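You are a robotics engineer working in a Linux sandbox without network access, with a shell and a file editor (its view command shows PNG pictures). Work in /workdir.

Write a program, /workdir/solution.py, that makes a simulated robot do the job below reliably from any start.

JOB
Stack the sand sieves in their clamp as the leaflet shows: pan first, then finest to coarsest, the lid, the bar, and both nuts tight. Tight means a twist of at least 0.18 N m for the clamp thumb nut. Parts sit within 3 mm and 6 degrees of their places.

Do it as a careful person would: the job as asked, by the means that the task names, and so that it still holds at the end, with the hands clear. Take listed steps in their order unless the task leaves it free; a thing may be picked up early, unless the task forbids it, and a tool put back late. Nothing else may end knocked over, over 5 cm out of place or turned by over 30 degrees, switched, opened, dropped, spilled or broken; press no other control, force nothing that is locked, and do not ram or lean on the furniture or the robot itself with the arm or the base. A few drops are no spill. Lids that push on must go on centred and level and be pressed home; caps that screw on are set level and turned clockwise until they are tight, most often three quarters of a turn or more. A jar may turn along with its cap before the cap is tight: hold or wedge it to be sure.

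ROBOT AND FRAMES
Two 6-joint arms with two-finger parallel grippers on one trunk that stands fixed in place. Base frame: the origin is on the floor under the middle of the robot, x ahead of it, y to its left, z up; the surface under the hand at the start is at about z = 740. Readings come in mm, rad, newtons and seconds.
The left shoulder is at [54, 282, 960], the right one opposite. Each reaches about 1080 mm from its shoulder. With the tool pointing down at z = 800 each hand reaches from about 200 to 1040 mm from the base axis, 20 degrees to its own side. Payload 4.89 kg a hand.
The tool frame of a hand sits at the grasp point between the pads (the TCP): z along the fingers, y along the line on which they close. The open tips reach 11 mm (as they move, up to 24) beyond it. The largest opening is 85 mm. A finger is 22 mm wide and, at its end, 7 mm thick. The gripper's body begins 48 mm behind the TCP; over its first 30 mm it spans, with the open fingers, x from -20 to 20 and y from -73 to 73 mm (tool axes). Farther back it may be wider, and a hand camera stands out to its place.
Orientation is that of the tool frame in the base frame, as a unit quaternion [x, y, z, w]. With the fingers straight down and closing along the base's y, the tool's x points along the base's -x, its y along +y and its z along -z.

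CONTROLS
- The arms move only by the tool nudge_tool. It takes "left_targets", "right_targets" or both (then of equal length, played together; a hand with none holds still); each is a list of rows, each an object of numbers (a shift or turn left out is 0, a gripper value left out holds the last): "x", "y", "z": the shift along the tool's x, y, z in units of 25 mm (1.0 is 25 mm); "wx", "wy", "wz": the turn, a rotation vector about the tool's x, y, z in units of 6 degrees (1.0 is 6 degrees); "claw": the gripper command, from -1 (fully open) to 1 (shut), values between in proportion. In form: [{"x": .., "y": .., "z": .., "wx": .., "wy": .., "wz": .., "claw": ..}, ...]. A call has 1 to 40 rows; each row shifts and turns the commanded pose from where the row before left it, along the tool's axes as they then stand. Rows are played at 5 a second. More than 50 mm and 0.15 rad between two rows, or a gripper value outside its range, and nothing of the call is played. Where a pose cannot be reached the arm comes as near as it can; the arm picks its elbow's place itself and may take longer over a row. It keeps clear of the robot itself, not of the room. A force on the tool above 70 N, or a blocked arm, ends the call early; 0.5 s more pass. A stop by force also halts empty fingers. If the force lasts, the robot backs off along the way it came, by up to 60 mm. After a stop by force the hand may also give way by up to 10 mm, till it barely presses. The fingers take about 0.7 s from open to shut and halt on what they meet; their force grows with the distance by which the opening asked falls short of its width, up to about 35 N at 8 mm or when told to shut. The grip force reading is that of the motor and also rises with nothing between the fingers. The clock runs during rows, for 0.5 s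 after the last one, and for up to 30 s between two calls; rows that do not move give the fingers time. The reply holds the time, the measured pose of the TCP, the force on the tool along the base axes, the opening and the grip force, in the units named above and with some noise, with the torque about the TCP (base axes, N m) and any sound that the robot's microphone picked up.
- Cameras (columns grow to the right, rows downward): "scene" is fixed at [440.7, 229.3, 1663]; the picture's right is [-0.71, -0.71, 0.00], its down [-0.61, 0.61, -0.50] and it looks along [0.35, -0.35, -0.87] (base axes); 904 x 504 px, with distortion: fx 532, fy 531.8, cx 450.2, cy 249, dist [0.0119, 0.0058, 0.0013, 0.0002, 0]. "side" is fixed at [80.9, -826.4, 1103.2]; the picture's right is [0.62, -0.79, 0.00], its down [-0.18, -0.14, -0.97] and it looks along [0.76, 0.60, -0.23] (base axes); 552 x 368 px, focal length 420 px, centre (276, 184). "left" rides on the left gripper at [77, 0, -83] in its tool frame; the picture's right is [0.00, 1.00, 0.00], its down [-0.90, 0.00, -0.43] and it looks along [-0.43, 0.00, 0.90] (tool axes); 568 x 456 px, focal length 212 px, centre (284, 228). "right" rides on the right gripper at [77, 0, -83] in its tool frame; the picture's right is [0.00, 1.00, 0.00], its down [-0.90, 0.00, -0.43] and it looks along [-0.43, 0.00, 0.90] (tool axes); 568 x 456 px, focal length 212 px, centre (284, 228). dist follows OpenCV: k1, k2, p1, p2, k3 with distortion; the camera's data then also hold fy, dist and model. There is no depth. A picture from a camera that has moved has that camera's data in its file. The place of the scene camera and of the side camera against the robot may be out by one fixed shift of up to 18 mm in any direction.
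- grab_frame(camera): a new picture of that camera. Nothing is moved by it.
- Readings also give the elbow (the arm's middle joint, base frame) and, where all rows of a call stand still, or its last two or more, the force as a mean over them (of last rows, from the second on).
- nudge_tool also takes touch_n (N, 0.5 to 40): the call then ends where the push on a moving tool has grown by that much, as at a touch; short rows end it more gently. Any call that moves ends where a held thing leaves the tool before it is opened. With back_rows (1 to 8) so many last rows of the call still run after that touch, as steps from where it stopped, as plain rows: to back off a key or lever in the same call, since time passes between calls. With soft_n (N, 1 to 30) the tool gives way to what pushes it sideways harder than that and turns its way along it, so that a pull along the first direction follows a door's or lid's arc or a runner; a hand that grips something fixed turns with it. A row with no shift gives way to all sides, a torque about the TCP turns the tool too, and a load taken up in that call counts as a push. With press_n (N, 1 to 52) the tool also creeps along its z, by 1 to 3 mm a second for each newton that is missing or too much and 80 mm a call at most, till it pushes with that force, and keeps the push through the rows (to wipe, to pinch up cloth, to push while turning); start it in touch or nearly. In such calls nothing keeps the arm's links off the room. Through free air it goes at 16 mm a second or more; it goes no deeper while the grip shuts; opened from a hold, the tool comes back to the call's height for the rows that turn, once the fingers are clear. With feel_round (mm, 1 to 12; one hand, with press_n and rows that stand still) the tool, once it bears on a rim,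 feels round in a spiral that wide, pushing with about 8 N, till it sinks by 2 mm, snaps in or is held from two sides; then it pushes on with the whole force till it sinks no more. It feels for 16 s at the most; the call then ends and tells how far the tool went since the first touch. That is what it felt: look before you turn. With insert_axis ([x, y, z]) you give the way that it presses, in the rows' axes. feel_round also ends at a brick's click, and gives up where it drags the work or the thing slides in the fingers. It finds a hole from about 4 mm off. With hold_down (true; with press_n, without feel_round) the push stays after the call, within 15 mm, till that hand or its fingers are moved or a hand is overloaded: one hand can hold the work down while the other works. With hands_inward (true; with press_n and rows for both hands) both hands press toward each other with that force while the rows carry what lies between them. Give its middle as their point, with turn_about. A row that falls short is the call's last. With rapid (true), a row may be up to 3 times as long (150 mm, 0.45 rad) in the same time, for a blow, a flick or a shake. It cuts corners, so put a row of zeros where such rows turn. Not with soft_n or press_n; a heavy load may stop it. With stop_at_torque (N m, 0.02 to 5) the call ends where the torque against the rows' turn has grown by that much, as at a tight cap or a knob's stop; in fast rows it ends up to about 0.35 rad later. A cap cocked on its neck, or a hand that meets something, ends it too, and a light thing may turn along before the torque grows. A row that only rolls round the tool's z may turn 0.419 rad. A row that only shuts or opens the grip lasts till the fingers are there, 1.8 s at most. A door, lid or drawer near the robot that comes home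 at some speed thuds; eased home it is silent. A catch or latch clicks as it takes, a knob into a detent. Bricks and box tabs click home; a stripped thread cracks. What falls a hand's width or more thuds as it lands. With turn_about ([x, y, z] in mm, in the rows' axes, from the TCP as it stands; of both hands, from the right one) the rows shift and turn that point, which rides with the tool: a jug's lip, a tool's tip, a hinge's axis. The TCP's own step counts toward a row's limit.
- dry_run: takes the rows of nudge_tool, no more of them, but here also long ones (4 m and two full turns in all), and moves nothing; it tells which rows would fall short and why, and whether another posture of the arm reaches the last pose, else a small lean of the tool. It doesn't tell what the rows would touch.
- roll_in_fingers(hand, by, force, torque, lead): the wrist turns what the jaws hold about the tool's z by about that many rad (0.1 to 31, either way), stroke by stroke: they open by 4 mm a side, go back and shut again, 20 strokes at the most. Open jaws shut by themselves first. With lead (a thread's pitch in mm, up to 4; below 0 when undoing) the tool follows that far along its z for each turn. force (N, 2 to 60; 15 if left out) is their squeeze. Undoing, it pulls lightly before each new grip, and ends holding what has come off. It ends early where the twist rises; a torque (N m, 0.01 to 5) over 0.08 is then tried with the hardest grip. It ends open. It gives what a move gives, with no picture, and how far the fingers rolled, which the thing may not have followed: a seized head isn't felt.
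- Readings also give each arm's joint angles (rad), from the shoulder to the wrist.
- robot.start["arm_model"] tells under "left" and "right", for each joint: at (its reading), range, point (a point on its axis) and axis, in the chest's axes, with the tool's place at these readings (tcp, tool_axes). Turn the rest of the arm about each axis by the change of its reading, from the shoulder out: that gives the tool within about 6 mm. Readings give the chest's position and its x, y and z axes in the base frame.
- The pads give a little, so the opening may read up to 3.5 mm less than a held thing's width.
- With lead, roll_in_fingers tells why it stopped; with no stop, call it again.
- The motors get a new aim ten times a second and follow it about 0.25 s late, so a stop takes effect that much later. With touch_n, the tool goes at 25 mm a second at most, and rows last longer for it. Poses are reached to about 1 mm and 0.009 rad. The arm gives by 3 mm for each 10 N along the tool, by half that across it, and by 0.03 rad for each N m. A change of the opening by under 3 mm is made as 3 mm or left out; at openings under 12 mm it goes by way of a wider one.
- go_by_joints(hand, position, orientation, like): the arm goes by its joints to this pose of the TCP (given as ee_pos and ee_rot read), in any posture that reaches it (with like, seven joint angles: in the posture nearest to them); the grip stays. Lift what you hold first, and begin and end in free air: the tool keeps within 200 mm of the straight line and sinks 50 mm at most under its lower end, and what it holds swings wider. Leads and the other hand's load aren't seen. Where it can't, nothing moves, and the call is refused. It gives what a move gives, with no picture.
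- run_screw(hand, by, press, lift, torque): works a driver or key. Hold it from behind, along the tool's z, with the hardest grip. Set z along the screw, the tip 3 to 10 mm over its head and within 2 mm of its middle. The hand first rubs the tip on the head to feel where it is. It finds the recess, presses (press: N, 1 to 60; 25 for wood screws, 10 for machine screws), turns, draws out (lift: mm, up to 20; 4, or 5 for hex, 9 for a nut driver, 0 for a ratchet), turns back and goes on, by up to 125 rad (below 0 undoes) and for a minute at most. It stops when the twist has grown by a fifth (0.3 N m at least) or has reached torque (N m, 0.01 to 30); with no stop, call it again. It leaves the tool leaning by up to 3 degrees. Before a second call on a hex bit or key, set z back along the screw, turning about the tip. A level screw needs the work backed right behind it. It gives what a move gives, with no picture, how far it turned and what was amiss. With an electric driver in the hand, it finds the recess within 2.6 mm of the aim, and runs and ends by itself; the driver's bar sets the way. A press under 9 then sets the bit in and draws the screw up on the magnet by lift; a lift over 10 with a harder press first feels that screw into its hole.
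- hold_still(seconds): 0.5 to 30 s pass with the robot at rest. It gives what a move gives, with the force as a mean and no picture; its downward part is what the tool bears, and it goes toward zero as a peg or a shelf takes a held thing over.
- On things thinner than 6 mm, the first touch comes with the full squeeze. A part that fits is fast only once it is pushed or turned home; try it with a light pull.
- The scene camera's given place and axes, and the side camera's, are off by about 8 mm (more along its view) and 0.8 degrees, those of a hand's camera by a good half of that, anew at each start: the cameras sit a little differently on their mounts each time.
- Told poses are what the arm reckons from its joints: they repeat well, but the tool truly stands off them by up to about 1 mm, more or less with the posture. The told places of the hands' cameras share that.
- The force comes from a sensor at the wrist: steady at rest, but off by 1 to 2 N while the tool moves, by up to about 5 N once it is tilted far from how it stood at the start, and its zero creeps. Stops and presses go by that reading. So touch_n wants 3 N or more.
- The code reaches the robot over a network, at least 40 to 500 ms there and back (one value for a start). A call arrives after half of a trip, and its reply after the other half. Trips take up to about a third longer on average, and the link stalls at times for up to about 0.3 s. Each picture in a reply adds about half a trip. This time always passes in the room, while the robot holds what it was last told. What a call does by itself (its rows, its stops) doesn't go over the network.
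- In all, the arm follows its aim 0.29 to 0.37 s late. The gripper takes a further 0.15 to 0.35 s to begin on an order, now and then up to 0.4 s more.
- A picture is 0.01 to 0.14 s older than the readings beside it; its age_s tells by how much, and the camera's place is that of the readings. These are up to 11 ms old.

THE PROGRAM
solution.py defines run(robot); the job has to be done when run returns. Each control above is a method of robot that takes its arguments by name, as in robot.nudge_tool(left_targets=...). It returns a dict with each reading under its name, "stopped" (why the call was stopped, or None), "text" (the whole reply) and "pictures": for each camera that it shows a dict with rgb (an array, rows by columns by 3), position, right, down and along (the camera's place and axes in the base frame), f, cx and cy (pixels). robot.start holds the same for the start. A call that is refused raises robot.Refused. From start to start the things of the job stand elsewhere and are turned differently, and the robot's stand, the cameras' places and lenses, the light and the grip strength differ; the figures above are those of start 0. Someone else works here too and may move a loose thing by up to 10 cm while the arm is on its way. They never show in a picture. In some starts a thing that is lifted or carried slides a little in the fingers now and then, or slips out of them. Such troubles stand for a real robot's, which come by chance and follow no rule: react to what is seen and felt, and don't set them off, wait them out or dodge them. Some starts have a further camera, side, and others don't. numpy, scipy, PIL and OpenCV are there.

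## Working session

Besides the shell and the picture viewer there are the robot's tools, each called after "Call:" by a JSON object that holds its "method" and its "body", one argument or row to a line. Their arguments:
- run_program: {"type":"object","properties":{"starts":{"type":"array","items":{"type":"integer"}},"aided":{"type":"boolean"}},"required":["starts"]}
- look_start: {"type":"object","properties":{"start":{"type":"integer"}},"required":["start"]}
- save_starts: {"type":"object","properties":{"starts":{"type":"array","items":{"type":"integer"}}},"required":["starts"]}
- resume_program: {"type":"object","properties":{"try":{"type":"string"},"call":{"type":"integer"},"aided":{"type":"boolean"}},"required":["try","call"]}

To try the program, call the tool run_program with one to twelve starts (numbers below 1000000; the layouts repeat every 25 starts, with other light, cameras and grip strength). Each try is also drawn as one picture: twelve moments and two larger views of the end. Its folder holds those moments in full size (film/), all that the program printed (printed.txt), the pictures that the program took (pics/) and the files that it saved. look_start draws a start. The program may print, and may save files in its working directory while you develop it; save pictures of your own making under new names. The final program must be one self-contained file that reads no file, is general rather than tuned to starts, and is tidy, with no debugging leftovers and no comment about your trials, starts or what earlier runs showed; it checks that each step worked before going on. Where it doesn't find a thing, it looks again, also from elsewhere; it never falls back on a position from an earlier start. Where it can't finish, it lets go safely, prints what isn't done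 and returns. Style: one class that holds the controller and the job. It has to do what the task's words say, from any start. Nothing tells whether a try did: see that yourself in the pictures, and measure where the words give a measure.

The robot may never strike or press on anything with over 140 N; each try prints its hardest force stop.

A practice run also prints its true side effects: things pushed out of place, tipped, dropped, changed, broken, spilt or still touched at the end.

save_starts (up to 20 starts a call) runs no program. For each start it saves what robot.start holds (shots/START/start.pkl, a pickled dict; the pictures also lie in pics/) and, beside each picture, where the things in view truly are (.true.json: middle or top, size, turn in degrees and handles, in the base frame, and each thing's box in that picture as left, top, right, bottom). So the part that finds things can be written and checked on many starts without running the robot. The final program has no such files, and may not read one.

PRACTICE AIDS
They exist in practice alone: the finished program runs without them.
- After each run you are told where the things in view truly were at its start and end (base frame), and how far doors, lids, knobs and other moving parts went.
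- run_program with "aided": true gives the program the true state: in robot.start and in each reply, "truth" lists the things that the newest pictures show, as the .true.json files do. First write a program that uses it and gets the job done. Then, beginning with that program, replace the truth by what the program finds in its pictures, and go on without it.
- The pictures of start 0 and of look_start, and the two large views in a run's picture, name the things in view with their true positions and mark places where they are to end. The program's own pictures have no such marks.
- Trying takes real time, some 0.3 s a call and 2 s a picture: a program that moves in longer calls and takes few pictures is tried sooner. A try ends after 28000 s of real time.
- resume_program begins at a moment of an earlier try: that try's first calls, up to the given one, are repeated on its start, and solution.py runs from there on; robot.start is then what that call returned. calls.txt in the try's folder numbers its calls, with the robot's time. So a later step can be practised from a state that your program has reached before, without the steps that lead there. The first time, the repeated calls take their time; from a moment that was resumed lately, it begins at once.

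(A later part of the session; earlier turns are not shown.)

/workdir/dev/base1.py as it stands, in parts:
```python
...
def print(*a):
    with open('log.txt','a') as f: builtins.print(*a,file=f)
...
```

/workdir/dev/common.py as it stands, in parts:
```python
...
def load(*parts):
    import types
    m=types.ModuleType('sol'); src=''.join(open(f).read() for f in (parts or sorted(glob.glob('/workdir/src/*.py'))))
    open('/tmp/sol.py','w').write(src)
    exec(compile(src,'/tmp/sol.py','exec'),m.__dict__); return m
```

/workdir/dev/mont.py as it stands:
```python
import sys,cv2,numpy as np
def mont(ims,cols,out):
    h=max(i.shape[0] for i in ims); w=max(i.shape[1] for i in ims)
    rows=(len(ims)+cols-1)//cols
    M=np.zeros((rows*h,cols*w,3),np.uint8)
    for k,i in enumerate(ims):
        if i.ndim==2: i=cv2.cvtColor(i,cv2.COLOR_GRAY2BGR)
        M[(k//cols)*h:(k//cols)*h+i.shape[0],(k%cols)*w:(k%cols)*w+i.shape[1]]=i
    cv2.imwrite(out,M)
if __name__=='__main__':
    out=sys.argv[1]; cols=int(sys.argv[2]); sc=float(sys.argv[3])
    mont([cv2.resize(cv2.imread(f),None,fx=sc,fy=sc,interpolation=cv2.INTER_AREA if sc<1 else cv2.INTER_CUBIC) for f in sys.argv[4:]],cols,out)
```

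```bash
cd /workdir && cat src/b_motion.py
```

```text
class SieveStacker:
    """The controller and the job."""

    def __init__(self, robot):
        self.robot = robot
        self.state = robot.start
        chest, axes = vec(*self.state["chest position"]), np.array(self.state["chest axes"])
        self.shoulder = {h: chest + vec(*self.state["arm_model"][h]["point"][0]) @ axes for h in HANDS}
        self.aim = {h: self.pose(h) for h in HANDS}
        self.load = {h: None for h in HANDS}
        self.parts = {}
        self.stacked = []
        self.clamp = None
        self.clutter = np.zeros((0, 3))

    # ------------------------------------------------------------------ moving

    def pose(self, hand):
        return vec(*self.state[hand + "_ee_pos"]), Rotation.from_quat(self.state[hand + "_ee_rot"]).as_matrix()

    def force(self, hand):
        return vec(*self.state[hand + "_ft_force"])

    def torque(self, hand):
        return vec(*self.state[hand + "_ft_torque"])

    def gap(self, hand):
        return self.state[hand + "_finger_gap"]

    def rest(self, seconds=0.6):
        self.state = self.robot.hold_still(seconds=seconds)

    def play(self, hand, poses, opening=None, free=True, **options):
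        """Lead the tool through the poses, one row each; tells why it was stopped, if it was."""
        rows, last = [], self.aim[hand]
        for pose in poses:
            shift, rotation = compose(inverse(last), pose)
            values = [*shift / 25.0, *np.degrees(turn_vector(rotation)) / 6.0]
            rows.append(dict(zip(("x", "y", "z", "wx", "wy", "wz"), map(float, values))))
            last = pose
        if opening is not None:
            rows[0]["claw"] = float(np.clip(1 - 2 * opening / FULL_OPENING, -1, 1))
        for i in range(0, len(rows), 40):
            self.state = self.robot.nudge_tool(**{hand + "_targets": rows[i:i + 40]}, **options)
            if self.state["stopped"] or "out of reach" in self.state["text"]:
                self.aim[hand] = self.pose(hand)
                return self.state["stopped"] or "out of reach"
        if free:
            shift, rotation = compose(inverse(last), self.pose(hand))
            angle = turn_vector(rotation)
            last = compose(last, (shift * (1.0 if norm(shift) > 1.5 else 0.5),
                                  turn(angle * (1.0 if norm(angle) > 0.01 else 0.5))))
        self.aim[hand] = last
        return None

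    @staticmethod
    def line(start, end, step=40.0, angle=7.0):
        """Poses from one to another; yaw and tilt are blended apart, so the wrist never rolls the long way."""
        yaws = [yaw_of(pose[1] @ DOWN) for pose in (start, end)]
        tilts = [turn_vector(pose[1] @ DOWN @ spin(yaw).T) for pose, yaw in zip((start, end), yaws)]
        swing = abs(yaws[1] - yaws[0]) + np.degrees(norm(tilts[1] - tilts[0]))
        count = int(max(1, np.ceil(norm(end[0] - start[0]) / step), np.ceil(swing / angle)))
        s = np.arange(1, count + 1) / count
        points = start[0] + s[:, None] * (end[0] - start[0])
        rotations = turn(tilts[0] + s[:, None] * (tilts[1] - tilts[0])) @ spin(yaws[0] + s * (yaws[1] - yaws[0])) @ DOWN
        return list(zip(points, rotations))

    def move(self, hand, pose, step=20.0, **options):
        return self.play(hand, self.line(self.aim[hand], pose, step), **options)

    def settle(self, hand, pose, within=0.6):
        """Go to a pose in free air and take out what the arm is off by."""
        for _ in range(4):
            self.move(hand, pose)
            if norm(self.pose(hand)[0] - pose[0]) < within:
                break

    def grip(self, hand, opening):
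        self.play(hand, [self.aim[hand]] * 3, opening, free=False)

    def travel(self, hand, goal, opening=None):
        """Go to a pose by the shortest of a few detours that is in reach and clear of everything."""
        start = self.aim[hand]
        ends = self.judge(hand, np.array([start[0], goal[0]]), np.array([start[1], goal[1]]), opening)
        want_room, want_slack = min(30.0, ends.room.min() - 2), min(10.0, ends.slack.min() - 1)

        def via(pose, height, back):
            inward = unit((self.shoulder[hand] - pose[0]) * (1, 1, 0))
            return raised((pose[0] + back * inward, pose[1]), max(0.0, TABLE_Z + height - pose[0][2]))

        routes = [[start, via(start, h0, b0), via(goal, h1, b1), goal]
                  for h0, h1 in ((0, 0), (150, 150), (285, 0), (0, 285), (285, 285), (330, 330))
                  for b0 in (0, 60, 150, 260) for b1 in (0, 60, 150, 260)]
        routes.sort(key=lambda r: sum(norm(b[0] - a[0]) for a, b in zip(r, r[1:])))
        best, best_room = None, 2.0
        for route in routes:
            legs = [(a, b) for a, b in zip(route, route[1:]) if norm(b[0] - a[0]) > 0 or a is route[1]]
            fine = [pose for a, b in legs for pose in self.line(a, b, 15.0, 5.0)]
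            verdict = self.judge(hand, *map(np.array, zip(*fine)), opening)
            if verdict.slack.min() >= want_slack and verdict.room.min() > best_room:
                best, best_room = legs, verdict.room.min()
                if best_room >= want_room:
                    break
        if best is None:
            return "no clear way"
        step = 30.0 if self.load[hand] else 42.0
        poses = [pose for a, b in best for pose in self.line(a, b, step) + [b]]
        return self.play(hand, poses, opening)

    def park(self, hand):
        goal = (self.shoulder[hand] + vec(400, 0, 90), DOWN)
        if norm(self.aim[hand][0] - goal[0]) > 20:
            self.travel(hand, goal)

    # ------------------------------------------------------------------ reach and room

    @staticmethod
    def hand_balls(opening):
        """Balls (x, y, z, radius) in the tool frame that cover the hand; the first twelve are the fingers."""
        half = opening / 2
        back = 13.0 * (opening / FULL_OPENING) ** 3
        balls = [(x, s * (half + 4), z - back, 7) for x in (-5, 5) for s in (-1, 1) for z in (18, 6, -8)]
        for s in (-1, 1):
            balls += [(0, s * (half + 14), -24 - back, 17), (0, s * (32 + 0.65 * half), -42, 19),
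                      (0, s * (44 + 0.3 * half), -62, 21)]
        balls += [(0, 0, -72, 28), (84, 0, -95, 21), (56, 0, -108, 11), (-40, 0, -96, 27)]
        balls += [(0, 0, z, 41) for z in (-115, -140, -165, -190, -215)] + [(0, 0, -TOOL_LENGTH, 55)]
        return np.array(balls, float)

    @staticmethod
    def part_balls(kind):
        if kind == "bar":
            return np.array([(x, 0, 28, 15) for x in np.linspace(-80, 80, 11)] + [(-33, 0, 12, 15), (33, 0, 12, 15)])
        if kind == "nut":
            return np.array([(0, 0, 7, 15.0)])
        return np.column_stack([circle(35, 17, 12), np.full(12, 19.0)])

    def arm_balls(self, hand, points, rotations):
        """For tool poses: the arm's length to spare, the wrist's roll, and balls that cover wrist and forearm."""
        side = 1.0 if hand == "right" else -1.0
        shoulder, axis = self.shoulder[hand], rotations[:, :, 2]
        wrist = points - TOOL_LENGTH * axis
        out = wrist - shoulder
        heading = np.arctan2(out[:, 1], out[:, 0]) - side * np.arcsin(WRIST_OFFSET / norm(out[:, :2]).clip(150))
        across = np.stack([-np.sin(heading), np.cos(heading), 0 * heading], -1)
        link = unit(np.cross(axis, across))
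        knuckle = wrist - WRIST_LINK * link
        end = knuckle - side * WRIST_OFFSET * across
        span = norm(end - shoulder)
        along = unit(end - shoulder)
        run = ((span ** 2 + UPPER_ARM ** 2 - FOREARM ** 2) / (2 * span)).clip(0, UPPER_ARM)
        elbow = shoulder + run[:, None] * along + np.sqrt(UPPER_ARM ** 2 - run ** 2)[:, None] * np.cross(along, across)
        roll = np.degrees(np.arccos(np.clip(-(link * rotations[:, :, 0]).sum(-1), -1, 1)))
        centres = [knuckle, (wrist + knuckle) / 2, (knuckle + end) / 2]
        centres += [end + s * (elbow - end) for s in np.linspace(0, 0.8, 7)]
        return UPPER_ARM + FOREARM - span, roll, np.stack(centres, 1), np.full(len(centres), 60.0)

    def stack_height(self):
        """The height over the table at which the next part comes to rest."""
        rings = sum(name in RINGS for name in self.stacked)
        return (RECESS_FLOOR + RING_PITCH * rings + LID_TOP * ("lid" in self.stacked)
                + BAR_TOP * ("bar" in self.stacked))

    def obstacles(self, without=None):
        """Upright blocks with round corners: (name, pose, half sizes, corner radius, top)."""
        blocks = []
        for name, pose in self.parts.items():
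            if name != without:
                kind, flat = kind_of(name), (vec(*pose[0][:2], TABLE_Z), spin(yaw_of(pose[1])))
                half, radius, top = {"ring": ((0, 0), RING_RADIUS, RING_HEIGHT), "lid": ((0, 0), LID_RADIUS, LID_TOP),
                                     "bar": (BAR_HALF, 0, BAR_TOP), "nut": ((0, 0), NUT_RADIUS, NUT_HEIGHT)}[kind]
                blocks.append((name, flat, half, radius, top + pose[0][2] - TABLE_Z))
                if kind == "lid":
                    blocks.append((name, flat, half, KNOB_RADIUS, KNOB_TOP + pose[0][2] - TABLE_Z))
        if self.clamp is not None:
            blocks.append(("plate", self.clamp, PLATE_HALF, 0, PLATE_TOP))
            blocks.append(("stack", self.clamp, (0, 0), RING_RADIUS, min(self.stack_height() + 6, 180.0)))
            if "bar" in self.stacked:
                blocks.append(("stack", self.clamp, BAR_HALF, 0, self.stack_height()))
            for side in (-1, 1):
                rod = (self.rod(side), self.clamp[1])
                blocks.append(("rod", rod, (0, 0), *((NUT_RADIUS, ROD_TOP + 8) if "bar" in self.stacked
                                                     else (ROD_RADIUS, ROD_TOP))))
        return blocks

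    def rod(self, side):
        return self.clamp[0] + side * ROD_OFFSET * self.clamp[1][:, 0]

    @staticmethod
    def distance(points, block):
        _, (origin, rotation), half, radius, top = block
        local = (points - origin) @ rotation
        flat = np.abs(local[..., :2]) - half
        aside = np.hypot(flat[..., 0].clip(0), flat[..., 1].clip(0)) + flat.max(-1).clip(None, 0) - radius
        above = local[..., 2] - top
        return np.hypot(aside.clip(0), above.clip(0)) + np.maximum(aside, above).clip(None, 0)

    def judge(self, hand, points, rotations, opening=None, without=None, beside=()):
        """Reach to spare, roll and free room at tool poses. The fingers may be close to the blocks in beside."""
        balls = self.hand_balls(self.gap(hand) if opening is None else opening)
        load = self.load[hand]
        if load and not beside:
            held = self.part_balls(load.kind)
            balls = np.vstack([balls, np.column_stack([load.seat[0] + held[:, :3] @ load.seat[1].T, held[:, 3]])])
        slack, roll, arm, arm_radii = self.arm_balls(hand, points, rotations)
        centres = np.concatenate([points[:, None] + balls[:, :3] @ rotations.transpose(0, 2, 1), arm], 1)
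        radii = np.concatenate([balls[:, 3], arm_radii])
        room = (centres[..., 2] - radii - TABLE_Z)[:, 12 * ("table" in beside):].min(1)
        for block in self.obstacles(without):
            room = np.minimum(room, (self.distance(centres, block) - radii)[:, 12 * (block[0] in beside):].min(1))
        return Record(slack=slack, roll=roll, room=room)

    # ------------------------------------------------------------------ choosing grasps

    @staticmethod
    def grasp(kind, lean, side=1):
        """The tool's pose in the part's frame. It may lean about the line on which the fingers close."""
        rotation = turn(vec(0, -np.radians(lean), 0)) @ DOWN
        offset = 5.0 * np.clip(lean / 30.0, -1, 1)
        height = HOLDS[kind].floor + (PAD_HALF - abs(offset)) * abs(np.sin(np.radians(lean)))
        pinch = vec(0, side * WALL_RADIUS if kind == "ring" else 0, height)
        return pinch - rotation @ vec(offset, 0, TIP), rotation

    def grasps(self, kind):
        """All ways to hold a kind of part, each with a cost that grows with its lean."""
        found = [Record(lean=lean, cant=0, pose=self.grasp(kind, lean, side),
                        cost=abs(lean) / 15 + (lean / 30) ** 2 + (lean < 0))
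                 for lean in (0, 10, 20, 30, 38, 46, -15, -30, -45) for side in ((1, -1) if kind == "ring" else (1,))]
        if kind == "bar":  # a far bar can be fetched by two opposite edges
            for lean in (0, 20):
                for cant in (-35, -25, -15, 15, 25, 35):
                    rotation = turn(vec(np.radians(cant), 0, 0)) @ self.grasp(kind, lean)[1]
                    pose = ((BAR_UNDERSIDE + BAR_TOP) / 2 * UP - rotation @ vec(0, 0, TIP - 10), rotation)
                    found.append(Record(lean=lean, cant=cant, pose=pose, cost=5 + lean / 20 + abs(cant) / 20))
        return found

    def site_costs(self, hand, name, origin, yaws, lifts, beside):
        """What it costs to have the part at a place, for each grasp and yaw; infinite where that can't be done."""
        kind, spins, costs = kind_of(name), spin(np.asarray(yaws, float)), []
        for grasp in self.grasps(kind):
            points = (origin + spins @ grasp.pose[0])[:, None] + np.outer(lifts, UP)
            rotations = np.repeat(spins @ grasp.pose[1], len(lifts), 0)
            verdict = self.judge(hand, points.reshape(-1, 3), rotations, HOLDS[kind].opening, name, beside)
            slack, room = (v.reshape(len(yaws), -1).min(1) for v in (verdict.slack, verdict.room))
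            roll = verdict.roll.reshape(len(yaws), -1).max(1)
            cost = ((35 - slack).clip(0) / 12) ** 2 + ((28 - room).clip(0) / 8) ** 2 + (roll / 110) ** 2
            possible = (slack > 8) & (room > 4) & (roll < 160) & (abs(yaw_of(spins)) < 172)
            costs.append(np.where(possible, cost, np.inf))
        return np.array(costs)

    def table_costs(self, hand, name, pose):
        yaws = yaw_of(pose[1]) + vec(0, 180) if name == "bar" else np.arange(-165.0, 166, 15)
        return yaws, self.site_costs(hand, name, pose[0], yaws, (0, 20, 45, 70), ("table",))

    def stack_costs(self, hand, name, origin):
        kind = kind_of(name)
        yaws = yaw_of(self.clamp[1]) + vec(0, 180) if kind == "bar" else np.arange(-170.0, 171, 10)
        lifts = np.linspace(0, self.entry_height(kind), 8 if kind == "ring" else 3)
        beside = ("table", "plate", "stack") + (("rod",) if kind == "nut" else ())
        costs = self.site_costs(hand, name, origin, yaws, lifts, beside)
        costs[[grasp.cant != 0 for grasp in self.grasps(kind)]] = np.inf
        if kind == "nut":
            strokes = [np.roll(np.pad(costs, ((0, 0), (9, 0)), constant_values=np.inf), k, 1)[:, 9:] for k in range(9)]
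            costs = np.mean(strokes, 0)
        return yaws, costs

    def entry_height(self, kind):
        """How far over its place a part is brought in, to be clear of the rods."""
        return ROD_TOP + 18 - self.stack_height() - (BAR_UNDERSIDE - 6 if kind == "bar" else 0)

    def best_transfer(self, hand, name, source, target):
        grasps = self.grasps(kind_of(name))
        total = source[1].min(1) + target[1].min(1) + [grasp.cost for grasp in grasps]
        i = int(np.argmin(total))
        return Record(hand=hand, cost=total[i], grasp=grasps[i].pose, lean=grasps[i].lean, spot=None,
                      pick_yaw=source[0][np.argmin(source[1][i])], place_yaw=target[0][np.argmin(target[1][i])])

    def free_spots(self, name):
        """Places on the table, within reach of both arms, where a part can be set down; the roomiest first."""
        xs, ys = np.meshgrid(np.arange(600.0, 960, 20), np.arange(-560.0, 300, 20))
        origins = np.column_stack([xs.ravel(), ys.ravel(), np.full(xs.size, TABLE_Z)])
        balls, spots = self.part_balls(kind_of(name)), []
        for yaw in (range(0, 180, 30) if name == "bar" else (0,)):
            points = origins[:, None] + (balls[:, :3] * (1, 1, 0)) @ spin(yaw).T
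            room = np.min([self.distance(points, block) for block in self.obstacles(name)], 0)
            room = (np.minimum(room, self.table_room(points)) - balls[:, 3]).min(1)
            spots += [(origin, yaw, min(r, 45.0)) for origin, r in zip(origins, room) if r > 14]
        return spots

    def plan(self, name, origin):
        """Choose hand and grasp to bring a part to its place, or else to a spot from which that can be done."""
        picks = {h: self.table_costs(h, name, self.parts[name]) for h in HANDS}
        places = {h: self.stack_costs(h, name, origin) for h in HANDS}
        best = min((self.best_transfer(h, name, picks[h], places[h]) for h in HANDS), key=lambda t: t.cost)
        if best.cost < 7:
            return best
        lean_costs = [grasp.cost for grasp in self.grasps(kind_of(name))]
        first = min(HANDS, key=lambda h: np.min(picks[h][1].min(1) + lean_costs))
        second = min(HANDS, key=lambda h: np.min(places[h][1].min(1) + lean_costs))

        def promise(spot):
            stretch = sum(max(0.0, norm((spot[0] - self.shoulder[h])[:2]) - 850) for h in (first, second))
            return 0.3 * stretch - spot[2] + 0.01 * norm(spot[0] - self.parts[name][0])

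        tried = []
        for spot, yaw, room in sorted(self.free_spots(name), key=promise):
            if any(norm(spot - other) < 50 and yaw == other_yaw for other, other_yaw in tried):
                continue
            tried.append((spot, yaw))
            pose = (spot, spin(yaw))
            leg = self.best_transfer(first, name, picks[first], self.table_costs(first, name, pose))
            onward = self.best_transfer(second, name, self.table_costs(second, name, pose), places[second])
            leg.cost += onward.cost + 4 + (45 - room) / 15
            leg.spot = spot
            if leg.cost < best.cost:
                best = leg
            if len(tried) >= (40 if name == "bar" or not np.isfinite(best.cost) else 5):
                break
        return best if np.isfinite(best.cost) else None
```

```bash
cd /workdir && cat dev/x_aided.py dev/common.py dev/pk.py; ls runs; ls shots | head -50
```

```text
import pickle, builtins
NAMES={'catch pan':'pan','blue sieve':'blue','green sieve':'green','yellow sieve':'yellow','red sieve':'red','sieve lid':'lid','clamp bar':'bar','sieve clamp':'clamp'}
def log(*a):
    with open('log.txt','a') as f: builtins.print(*a,file=f)
class X(SieveStacker):
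    n=0
    def table_room(s,p): return p[...,0]-s.edge
    def show(s,h,tag=''):
        r=s.state
        ex=[l[:300] for l in r['text'].split('\n') if not l.startswith(('left_','right_','chest','t:','right joints','left joints'))]
        ex=[l[:18]+' TOUCH' if 'force on the tool changed by as much' in l else l for l in ex]
        log('%.0f'%r['t'],tag,'p',r[h+'_ee_pos'],'yaw %.0f'%yaw_of(s.pose(h)[1]@DOWN),'F',r[h+'_ft_force'],'T',r[h+'_ft_torque'],'g',r[h+'_finger_gap'],*ex)
    def pic(s,cam,tag='',show=None):
        r=s.robot.grab_frame(camera=cam)
        d=dict(r['pictures'][cam]); d['tag']=tag; d['cam']=cam
        d['read']={k:v for k,v in s.state.items() if k.startswith(('left_','right_'))}
        d['truth']=r.get('truth'); d['stacked']=list(s.stacked)
        pickle.dump(d,open('p%03d.pkl'%s.n,'wb')); s.n+=1
        if show: log('   pic',s.n-1,cam,tag,['%s %s y%d t%d'%(t['name'],list(map(int,t['centre'])),t['yaw'],t['tilt']) for t in r.get('truth',[]) if any(k.split()[-1] in t['name'] for k in show if k!='C') or ('C' in show and t['name']=='sieve clamp')])
        return r['truth']
    def take(s,T):
        for t in T:
            P=(vec(*t['centre'][:2],740),spin(t['yaw'])); n=NAMES.get(t['name'])
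            if 'nut' in t['name']:
                if t['centre'][2]>760: continue
                n=min([k for k in NUTS if k not in s.stacked],key=lambda k:norm(s.parts[k][0]-P[0]) if k in s.parts else 120)
            if n=='clamp': s.clamp=P
            elif n and n not in s.stacked: s.parts[n]=P
    def begin(s):
        for h in HANDS:
            for p,y in ({'right':[((800,-600),-20),((760,-400),0),((800,-200),20),((740,-200),70),((740,-200),-60)],'left':[((800,200),0),((740,80),-40),((700,100),40)]})[h]:
                s.move(h,(vec(*p,1030),spin(y)@DOWN),40,opening=85); s.take(s.pic(h,'survey'))
            s.park(h)
        s.take(s.pic('scene'))
        s.edge=min(p[0][0]-(51 if kind_of(n) in('ring','lid') else 14) for n,p in s.parts.items())
    def fetch(s,name,origin):
        kind=kind_of(name); H=HOLDS[kind]
        while True:
            p=s.plan(name,origin()); h=p.hand; log('PLAN',name,h,p.lean,p.pick_yaw,p.place_yaw,p.spot)
            s.park([k for k in HANDS if k!=h][0])
            g=compose((s.parts[name][0],spin(p.pick_yaw)),p.grasp); old=s.parts[name][0]
            log(s.travel(h,raised(g,70),H.opening) or 'ok'); s.take(s.pic(h,'pre70 '+name))
            if norm(s.parts[name][0]-old)>2: log('MOVED'); continue
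            s.settle(h,raised(g,30)); s.take(s.pic(h,'pre30 '+name))
            if norm(s.parts[name][0]-old)>2: log('MOVED2'); s.move(h,raised(g,70)); continue
            s.move(h,g,8); s.pic(h,'pre0 '+name); s.grip(h,0); s.show(h,'gripped')
            s.load[h]=Record(kind=kind,seat=inverse(p.grasp)); del s.parts[name]
            s.move(h,raised(g,70)); s.rest(); s.show(h,'lifted'); s.pic(h,'lifted '+name,[name])
            if p.spot is None: return p
            g=compose((p.spot,spin(p.place_yaw)),p.grasp)
            log(s.travel(h,raised(g,70)) or 'ok'); s.settle(h,raised(g,10)); s.move(h,raised(g,-5),1,touch_n=4); s.show(h,'relay')
            s.grip(h,H.release); s.load[h]=None; s.move(h,raised(g,70)); s.take(s.pic(h,'relayed',[name]))
    def put(s,name,off=(0,0,0)):
        kind=kind_of(name); H=HOLDS[kind]
        origin=lambda:s.clamp[0]+s.stack_height()*UP+off
        p=s.fetch(name,origin); h=p.hand
        g=compose((origin(),spin(p.place_yaw)),p.grasp); e=s.entry_height(kind)
        log(s.travel(h,raised(g,e)) or 'ok'); s.pic(h,'entry '+name); s.settle(h,raised(g,e-8 if kind=='bar' else 14)); s.pic(h,'hover '+name,[name])
        s.move(h,raised(g,-6),1,touch_n=4); s.show(h,'down (want %.1f)'%g[0][2]); s.pic(h,'down '+name,[name])
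        s.grip(h,H.release); s.load[h]=None; s.move(h,raised(g,e)); s.stacked.append(name); s.take(s.pic(h,'after '+name,[name,'C']))
    def probe(s,h,g,top,offs,name):
        for o in offs:
            P=(g[0]+(o[0],o[1],0),spin(float(o[2]))@g[1])
            s.settle(h,raised(P,top),.4); F0=[];T0=[]
            for i in range(2): s.rest(.5); F0.append(s.force(h)); T0.append(s.torque(h))
            s.move(h,raised(P,top-11),.5,touch_n=3); p=s.pose(h)[0]
            s.move(h,raised(s.aim[h],-1),free=False); F=[];T=[]
            for i in range(2): s.rest(.5); F.append(s.force(h)); T.append(s.torque(h))
            F=np.mean(F,0)-np.mean(F0,0); T=np.mean(T,0)-np.mean(T0,0)
            t=[t for t in s.pic(h,'probe '+name) if name in t['name']][0]
            log(o,'off',np.round(p-g[0],1),'F',F.round(1),'T',T.round(2),'r',np.round(vec(-T[1],T[0])/max(F[2],.3)*1000),t['centre'],t['yaw'],t['tilt'])
            s.move(h,raised(P,top))
import pickle,json,glob,sys,time
import numpy as np
NAMES={'catch pan':'pan','blue sieve':'blue','green sieve':'green','yellow sieve':'yellow','red sieve':'red','sieve lid':'lid','clamp bar':'bar','sieve clamp':'clamp'}
def truth_of(s):
    T={}
    for f in glob.glob(f'/workdir/shots/{s}/pics/*.true.json'):
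        for t in json.load(open(f))['things']: T[(t['name'],tuple(t['centre']))]=t
    return list(T.values())
def load(*parts):
    import types
    m=types.ModuleType('sol'); src=''.join(open(f).read() for f in (parts or sorted(glob.glob('/workdir/src/*.py'))))
    open('/tmp/sol.py','w').write(src)
    exec(compile(src,'/tmp/sol.py','exec'),m.__dict__); return m
import sys,cv2,pickle
sys.path.insert(0,'/workdir/dev')
from mont import mont
run=sys.argv[1]; cols=int(sys.argv[2]); ims=[]
for a in sys.argv[3:]:
    d=pickle.load(open('/workdir/runs/%s/p%03d.pkl'%(run,int(a.split(':')[0])),'rb'))
    i=d['rgb'][:,:,::-1].copy()
    if ':' in a:
        x,y,w=map(int,a.split(':')[1].split(',')); i=cv2.resize(cv2.getRectSubPix(i,(w,int(w*.8)),(x,y)),(568,456),interpolation=cv2.INTER_CUBIC)
    cv2.putText(i,a+' '+str(d['tag']),(4,16),0,.55,(0,255,0),1); ims.append(i)
mont(ims,cols,'/workdir/pics/m.png')
003_start0
004_start0
005_start0
006_start0
007_start0
008_start0
009_start0
009_start7
010_start3
010_start7
011_start7
012_start7
013_start7
014_start7
015_start7
016_start4
0
1
10
11
12
13
14
15
16
17
18
19
2
25
26
27
28
29
3
30
31
32
33
34
35
36
37
38
39
4
40
41
42
43
44
5
6
7
8
9
```

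```bash
cd /workdir && for d in runs/*; do echo $d $(ls $d | grep -c pkl) $(ls $d | grep -v pkl | tr '\n' ' '); done; ls shots/3 shots/3/pics; cat shots/3/pics/000_scene.true.json | head -60; cat dev/mont.py; tail -30 solution.py; df -h /workdir | tail -1
```

```text
runs/003_start0 0 pics
runs/004_start0 16 calls.txt film.png printed.txt solution.py
runs/005_start0 14 calls.txt film.png printed.txt solution.py
runs/006_start0 18 calls.txt film.png printed.txt solution.py
runs/007_start0 49 calls.txt film.png log.txt printed.txt solution.py
runs/008_start0 54 calls.txt film.png log.txt printed.txt solution.py
runs/009_start0 73 calls.txt film.png log.txt printed.txt solution.py
runs/009_start7 70 calls.txt film.png log.txt printed.txt solution.py
runs/010_start3 74 calls.txt film.png log.txt printed.txt solution.py
runs/010_start7 73 calls.txt film.png log.txt printed.txt solution.py
runs/011_start7 25 calls.txt film.png log.txt printed.txt solution.py
runs/012_start7 18 calls.txt film.png log.txt printed.txt solution.py
runs/013_start7 41 calls.txt film.png log.txt printed.txt solution.py
runs/014_start7 29 calls.txt film.png log.txt printed.txt solution.py
runs/015_start7 43 calls.txt film.png log.txt printed.txt solution.py
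runs/016_start4 108 calls.txt film.png log.txt printed.txt solution.py
shots/3:
pics
start.pkl

shots/3/pics:
000_left.json
000_left.png
000_left.true.json
000_right.json
000_right.png
000_right.true.json
000_scene.json
000_scene.png
000_scene.true.json
000_side.json
000_side.png
000_side.true.json
{"time_s": 0.0, "things": [{"name": "sieve clamp", "centre": [765.0, -236.0, 841.0], "size": [200.0, 136.0, 202.0], "yaw": -98.0, "tilt": 0, "foot_top_z": [740.0, 942.0], "box": [406, 172, 482, 293]}, {"name": "catch pan", "centre": [692.0, -456.0, 757.0], "size": [102.0, 102.0, 34.0], "yaw": -74.0, "tilt": 0, "foot_top_z": [740.0, 774.0], "box": [432, 312, 480, 362]}, {"name": "blue sieve", "centre": [832.0, -29.0, 757.0], "size": [102.0, 102.0, 34.0], "yaw": -63.0, "tilt": 0, "foot_top_z": [740.0, 774.0], "box": [414, 168, 451, 202]}, {"name": "green sieve", "centre": [717.0, -628.0, 757.0], "size": [102.0, 102.0, 34.0], "yaw": 14.0, "tilt": 0, "foot_top_z": [740.0, 774.0], "box": [482, 378, 537, 437]}, {"name": "yellow sieve", "centre": [694.0, 243.0, 757.0], "size": [102.0, 102.0, 34.0], "yaw": -85.0, "tilt": 0, "foot_top_z": [740.0, 774.0], "box": [349, 126, 370, 156]}, {"name": "red sieve", "centre": [872.0, -564.0, 757.0], "size": [102.0, 102.0, 34.0], "yaw": -135.0, "tilt": 0, "foot_top_z": [740.0, 774.0], "box": [532, 320, 584, 370]}, {"name": "sieve lid", "centre": [678.0, 52.0, 753.0], "size": [100.0, 100.0, 27.0], "yaw": -78.0, "tilt": 0, "foot_top_z": [740.0, 767.0], "box": [354, 173, 388, 200]}, {"name": "clamp bar", "centre": [637.0, -186.0, 757.0], "size": [180.0, 24.0, 34.0], "yaw": 101.0, "tilt": 0, "foot_top_z": [740.0, 774.0], "box": [362, 223, 410, 279]}, {"name": "clamp thumb nut", "centre": [819.0, 99.0, 747.0], "size": [28.0, 28.0, 14.0], "yaw": -1.0, "tilt":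 0, "foot_top_z": [740.0, 754.0], "box": [405, 155, 415, 165]}, {"name": "clamp thumb nut", "centre": [921.0, -398.0, 747.0], "size": [28.0, 28.0, 14.0], "yaw": 60.0, "tilt": 0, "foot_top_z": [740.0, 754.0], "box": [527, 272, 539, 284]}]}import sys,cv2,numpy as np
def mont(ims,cols,out):
    h=max(i.shape[0] for i in ims); w=max(i.shape[1] for i in ims)
    rows=(len(ims)+cols-1)//cols
    M=np.zeros((rows*h,cols*w,3),np.uint8)
    for k,i in enumerate(ims):
        if i.ndim==2: i=cv2.cvtColor(i,cv2.COLOR_GRAY2BGR)
        M[(k//cols)*h:(k//cols)*h+i.shape[0],(k%cols)*w:(k%cols)*w+i.shape[1]]=i
    cv2.imwrite(out,M)
if __name__=='__main__':
    out=sys.argv[1]; cols=int(sys.argv[2]); sc=float(sys.argv[3])
    mont([cv2.resize(cv2.imread(f),None,fx=sc,fy=sc,interpolation=cv2.INTER_AREA if sc<1 else cv2.INTER_CUBIC) for f in sys.argv[4:]],cols,out)
            F=np.mean(F,0)-np.mean(F0,0); T=np.mean(T,0)-np.mean(T0,0)
            t=[t for t in s.pic(h,'probe '+name) if name in t['name']][0]
            log(o,'off',np.round(p-g[0],1),'F',F.round(1),'T',T.round(2),'r',np.round(vec(-T[1],T[0])/max(F[2],.3)*1000),t['centre'],t['yaw'],t['tilt'])
            s.move(h,raised(P,top))
def put(s,name,offs):
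        kind=kind_of(name); H=HOLDS[kind]
        origin=lambda:s.clamp[0]+s.stack_height()*UP
        p=s.fetch(name,origin); h=p.hand
        g=compose((origin(),spin(p.place_yaw)),p.grasp); e=s.entry_height(kind); top=e-8 if kind=='bar' else 12
        log(s.travel(h,raised(g,e)) or 'ok', 'tcp-centre',(g[0]-origin()).round())
        if kind=='bar': top=38
        s.probe(h,g,top,offs,name)
        s.settle(h,raised(g,top)); s.pic(h,'hover '+name,[name])
        s.move(h,raised(g,-6),1,touch_n=4); s.show(h,'down (want %.1f)'%g[0][2])
        s.grip(h,H.release); s.load[h]=None; s.move(h,raised(g,e)); s.stacked.append(name); s.take(s.pic(h,'after '+name,[name,'C']))
def run(robot):
    s=X(robot); s.begin()
    O=[(1,0,0),(-1,0,0),(0,1,0),(0,-1,0),(2,0,0),(-2,0,0),(0,2,0),(0,-2,0),(3.5,0,0),(0,3.5,0),(-3.5,0,0)]
    put(s,'pan',O[4:]); put(s,'blue',O)
    for n in RINGS[2:]: s.put(n)
    put(s,'lid',O[4:9]); put(s,'bar',O[:8]+[(0,0,.7),(0,0,-.7),(0,0,1.4),(0,0,-1.4)])
    for side,off in ((1,(1.2,-1,0)),(-1,(-2,2.5,0))):
        name=[n for n in NUTS if n not in s.stacked][0]
        origin=lambda:s.rod(side)+s.stack_height()*UP
        p=s.fetch(name,origin); h=p.hand
        g=compose((origin()+off,spin(p.place_yaw)),p.grasp)
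        log(s.travel(h,raised(g,45))); s.settle(h,raised(g,15)); s.pic(h,'hover nut',['nut','C'])
        s.move(h,g,.5,touch_n=3); s.show(h,'touch')
        s.play(h,[s.aim[h]]*3,press_n=6,feel_round=4,insert_axis=list(map(float,-s.aim[h][1][2]))); s.aim[h]=s.pose(h); s.show(h,'felt'); s.pic(h,'felt',['nut','C']); log(s.state.keys())
        s.grip(h,38); s.show(h,'open'); s.load[h]=None; s.stacked.append(name); s.move(h,raised(s.aim[h],40)); s.show(h,'up'); s.pic(h,'felt',['nut','C'])
/dev/vda        252G  2.2G   80G   3% /
```

```bash
cd /workdir && python3 -c "
import pickle,glob
for r in ['016_start4','010_start3','010_start7','009_start0','009_start7']:
    print(r,[ (i,pickle.load(open(f,'rb'))['tag']) for i,f in enumerate(sorted(glob.glob('runs/%s/p*.pkl'%r)))])
"; python3 dev/pk.py 016_start4 3 0 1 2 3 4 5 6 7 8
```

```text
016_start4 [(0, 'survey'), (1, 'survey'), (2, 'survey'), (3, 'survey'), (4, 'survey'), (5, 'survey'), (6, 'survey'), (7, 'survey'), (8, ''), (9, 'pre70 pan'), (10, 'pre30 pan'), (11, 'pre0 pan'), (12, 'lifted pan'), (13, 'probe pan'), (14, 'probe pan'), (15, 'probe pan'), (16, 'probe pan'), (17, 'probe pan'), (18, 'probe pan'), (19, 'probe pan'), (20, 'hover pan'), (21, 'after pan'), (22, 'pre70 blue'), (23, 'pre30 blue'), (24, 'pre70 blue'), (25, 'pre30 blue'), (26, 'pre0 blue'), (27, 'lifted blue'), (28, 'probe blue'), (29, 'probe blue'), (30, 'probe blue'), (31, 'probe blue'), (32, 'probe blue'), (33, 'probe blue'), (34, 'probe blue'), (35, 'probe blue'), (36, 'probe blue'), (37, 'probe blue'), (38, 'probe blue'), (39, 'hover blue'), (40, 'after blue'), (41, 'pre70 green'), (42, 'pre30 green'), (43, 'pre0 green'), (44, 'lifted green'), (45, 'entry green'), (46, 'hover green'), (47, 'down green'), (48, 'after green'), (49, 'pre70 yellow'),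 (50, 'pre30 yellow'), (51, 'pre0 yellow'), (52, 'lifted yellow'), (53, 'entry yellow'), (54, 'hover yellow'), (55, 'down yellow'), (56, 'after yellow'), (57, 'pre70 red'), (58, 'pre30 red'), (59, 'pre0 red'), (60, 'lifted red'), (61, 'entry red'), (62, 'hover red'), (63, 'down red'), (64, 'after red'), (65, 'pre70 lid'), (66, 'pre30 lid'), (67, 'pre0 lid'), (68, 'lifted lid'), (69, 'probe lid'), (70, 'probe lid'), (71, 'probe lid'), (72, 'probe lid'), (73, 'probe lid'), (74, 'hover lid'), (75, 'after lid'), (76, 'pre70 bar'), (77, 'pre30 bar'), (78, 'pre0 bar'), (79, 'lifted bar'), (80, 'probe bar'), (81, 'probe bar'), (82, 'probe bar'), (83, 'probe bar'), (84, 'probe bar'), (85, 'probe bar'), (86, 'probe bar'), (87, 'probe bar'), (88, 'probe bar'), (89, 'probe bar'), (90, 'probe bar'), (91, 'probe bar'), (92, 'hover bar'), (93, 'after bar'), (94, 'pre70 first nut'), (95, 'pre30 first nut'), (96, 'pre0 first nut'), (97, 'lifted first nut'), (98, 'hover nut'), (99, 'felt'), (100, 'felt'), (101, 'pre70 second nut'), (102, 'pre30 second nut'), (103, 'pre0 second nut'), (104, 'lifted second nut'), (105, 'hover nut'), (106, 'felt'), (107, 'felt')]
010_start3 [(0, 'survey'), (1, 'survey'), (2, 'survey'), (3, 'survey'), (4, 'survey'), (5, 'survey'), (6, 'survey'), (7, 'survey'), (8, ''), (9, 'pre70 pan'), (10, 'pre30 pan'), (11, 'pre0 pan'), (12, 'lifted pan'), (13, 'entry pan'), (14, 'hover pan'), (15, 'down pan'), (16, 'after pan'), (17, 'pre70 blue'), (18, 'pre30 blue'), (19, 'pre0 blue'), (20, 'lifted blue'), (21, 'entry blue'), (22, 'hover blue'), (23, 'down blue'), (24, 'after blue'), (25, 'pre70 green'), (26, 'pre70 green'), (27, 'pre30 green'), (28, 'pre0 green'), (29, 'lifted green'), (30, 'entry green'), (31, 'hover green'), (32, 'down green'), (33, 'after green'), (34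, 'pre70 yellow'), (35, 'pre30 yellow'), (36, 'pre0 yellow'), (37, 'lifted yellow'), (38, 'entry yellow'), (39, 'hover yellow'), (40, 'down yellow'), (41, 'after yellow'), (42, 'pre70 red'), (43, 'pre30 red'), (44, 'pre0 red'), (45, 'lifted red'), (46, 'entry red'), (47, 'hover red'), (48, 'down red'), (49, 'after red'), (50, 'pre70 lid'), (51, 'pre30 lid'), (52, 'pre0 lid'), (53, 'lifted lid'), (54, 'entry lid'), (55, 'hover lid'), (56, 'down lid'), (57, 'after lid'), (58, 'pre70 bar'), (59, 'pre30 bar'), (60, 'pre0 bar'), (61, 'lifted bar'), (62, 'entry bar'), (63, 'hover bar'), (64, 'down bar'), (65, 'after bar'), (66, ''), (67, ''), (68, ''), (69, 'pre70 second nut'), (70, 'pre30 second nut'), (71, 'pre0 second nut'), (72, 'lifted second nut'), (73, 'hover nut')]
010_start7 [(0, 'survey'), (1, 'survey'), (2, 'survey'), (3, 'survey'), (4, 'survey'), (5, 'survey'), (6, 'survey'), (7, 'survey'), (8, ''), (9, 'pre70 pan'), (10, 'pre30 pan'), (11, 'pre0 pan'), (12, 'lifted pan'), (13, 'entry pan'), (14, 'hover pan'), (15, 'down pan'), (16, 'after pan'), (17, 'pre70 blue'), (18, 'pre30 blue'), (19, 'pre0 blue'), (20, 'lifted blue'), (21, 'entry blue'), (22, 'hover blue'), (23, 'down blue'), (24, 'after blue'), (25, 'pre70 green'), (26, 'pre30 green'), (27, 'pre0 green'), (28, 'lifted green'), (29, 'entry green'), (30, 'hover green'), (31, 'down green'), (32, 'after green'), (33, 'pre70 yellow'), (34, 'pre30 yellow'), (35, 'pre0 yellow'), (36, 'lifted yellow'), (37, 'entry yellow'), (38, 'hover yellow'), (39, 'down yellow'), (40, 'after yellow'), (41, 'pre70 red'), (42, 'pre30 red'), (43, 'pre0 red'), (44, 'lifted red'), (45, 'entry red'), (46, 'hover red'), (47, 'down red'), (48, 'after red'), (49, 'pre70 lid'), (50, 'pre30 lid'), (51, 'pre0 lid'), (52, 'lifted lid'), (53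, 'entry lid'), (54, 'hover lid'), (55, 'down lid'), (56, 'after lid'), (57, 'pre70 bar'), (58, 'pre30 bar'), (59, 'pre0 bar'), (60, 'lifted bar'), (61, 'entry bar'), (62, 'hover bar'), (63, 'down bar'), (64, 'after bar'), (65, ''), (66, ''), (67, ''), (68, 'pre70 second nut'), (69, 'pre30 second nut'), (70, 'pre0 second nut'), (71, 'lifted second nut'), (72, 'hover nut')]
009_start0 [(0, 'survey'), (1, 'survey'), (2, 'survey'), (3, 'survey'), (4, 'survey'), (5, 'survey'), (6, 'survey'), (7, 'survey'), (8, ''), (9, 'pre70 pan'), (10, 'pre30 pan'), (11, 'pre0 pan'), (12, 'lifted pan'), (13, 'entry pan'), (14, 'hover pan'), (15, 'down pan'), (16, 'after pan'), (17, 'pre70 blue'), (18, 'pre30 blue'), (19, 'pre0 blue'), (20, 'lifted blue'), (21, 'entry blue'), (22, 'hover blue'), (23, 'down blue'), (24, 'after blue'), (25, 'pre70 green'), (26, 'pre30 green'), (27, 'pre0 green'), (28, 'lifted green'), (29, 'entry green'), (30, 'hover green'), (31, 'down green'), (32, 'after green'), (33, 'pre70 yellow'), (34, 'pre30 yellow'), (35, 'pre0 yellow'), (36, 'lifted yellow'), (37, 'entry yellow'), (38, 'hover yellow'), (39, 'down yellow'), (40, 'after yellow'), (41, 'pre70 red'), (42, 'pre30 red'), (43, 'pre0 red'), (44, 'lifted red'), (45, 'entry red'), (46, 'hover red'), (47, 'down red'), (48, 'after red'), (49, 'pre70 lid'), (50, 'pre30 lid'), (51, 'pre0 lid'), (52, 'lifted lid'), (53, 'entry lid'), (54, 'hover lid'), (55, 'down lid'), (56, 'after lid'), (57, 'pre70 bar'), (58, 'pre30 bar'), (59, 'pre0 bar'), (60, 'lifted bar'), (61, 'relayed'), (62, 'pre70 bar'), (63, 'pre30 bar'), (64, 'pre0 bar'), (65, 'lifted bar'), (66, 'entry bar'), (67, 'hover bar'), (68, 'down bar'), (69, 'after bar'), (70, ''), (71, ''), (72, '')]
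009_start7 [(0, 'survey'), (1, 'survey'), (2, 'survey'), (3, 'survey'), (4, 'survey'), (5, 'survey'), (6, 'survey'), (7, 'survey'), (8, ''), (9, 'pre70 pan'), (10, 'pre30 pan'), (11, 'pre0 pan'), (12, 'lifted pan'), (13, 'entry pan'), (14, 'hover pan'), (15, 'down pan'), (16, 'after pan'), (17, 'pre70 blue'), (18, 'pre30 blue'), (19, 'pre0 blue'), (20, 'lifted blue'), (21, 'entry blue'), (22, 'hover blue'), (23, 'down blue'), (24, 'after blue'), (25, 'pre70 green'), (26, 'pre30 green'), (27, 'pre70 green'), (28, 'pre30 green'), (29, 'pre0 green'), (30, 'lifted green'), (31, 'entry green'), (32, 'hover green'), (33, 'down green'), (34, 'after green'), (35, 'pre70 yellow'), (36, 'pre30 yellow'), (37, 'pre0 yellow'), (38, 'lifted yellow'), (39, 'entry yellow'), (40, 'hover yellow'), (41, 'down yellow'), (42, 'after yellow'), (43, 'pre70 red'), (44, 'pre30 red'), (45, 'pre0 red'), (46, 'lifted red'), (47, 'entry red'), (48, 'hover red'), (49, 'down red'), (50, 'after red'), (51, 'pre70 lid'), (52, 'pre30 lid'), (53, 'pre0 lid'), (54, 'lifted lid'), (55, 'entry lid'), (56, 'hover lid'), (57, 'down lid'), (58, 'after lid'), (59, 'pre70 bar'), (60, 'pre30 bar'), (61, 'pre0 bar'), (62, 'lifted bar'), (63, 'entry bar'), (64, 'hover bar'), (65, 'down bar'), (66, 'after bar'), (67, ''), (68, ''), (69, '')]
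```

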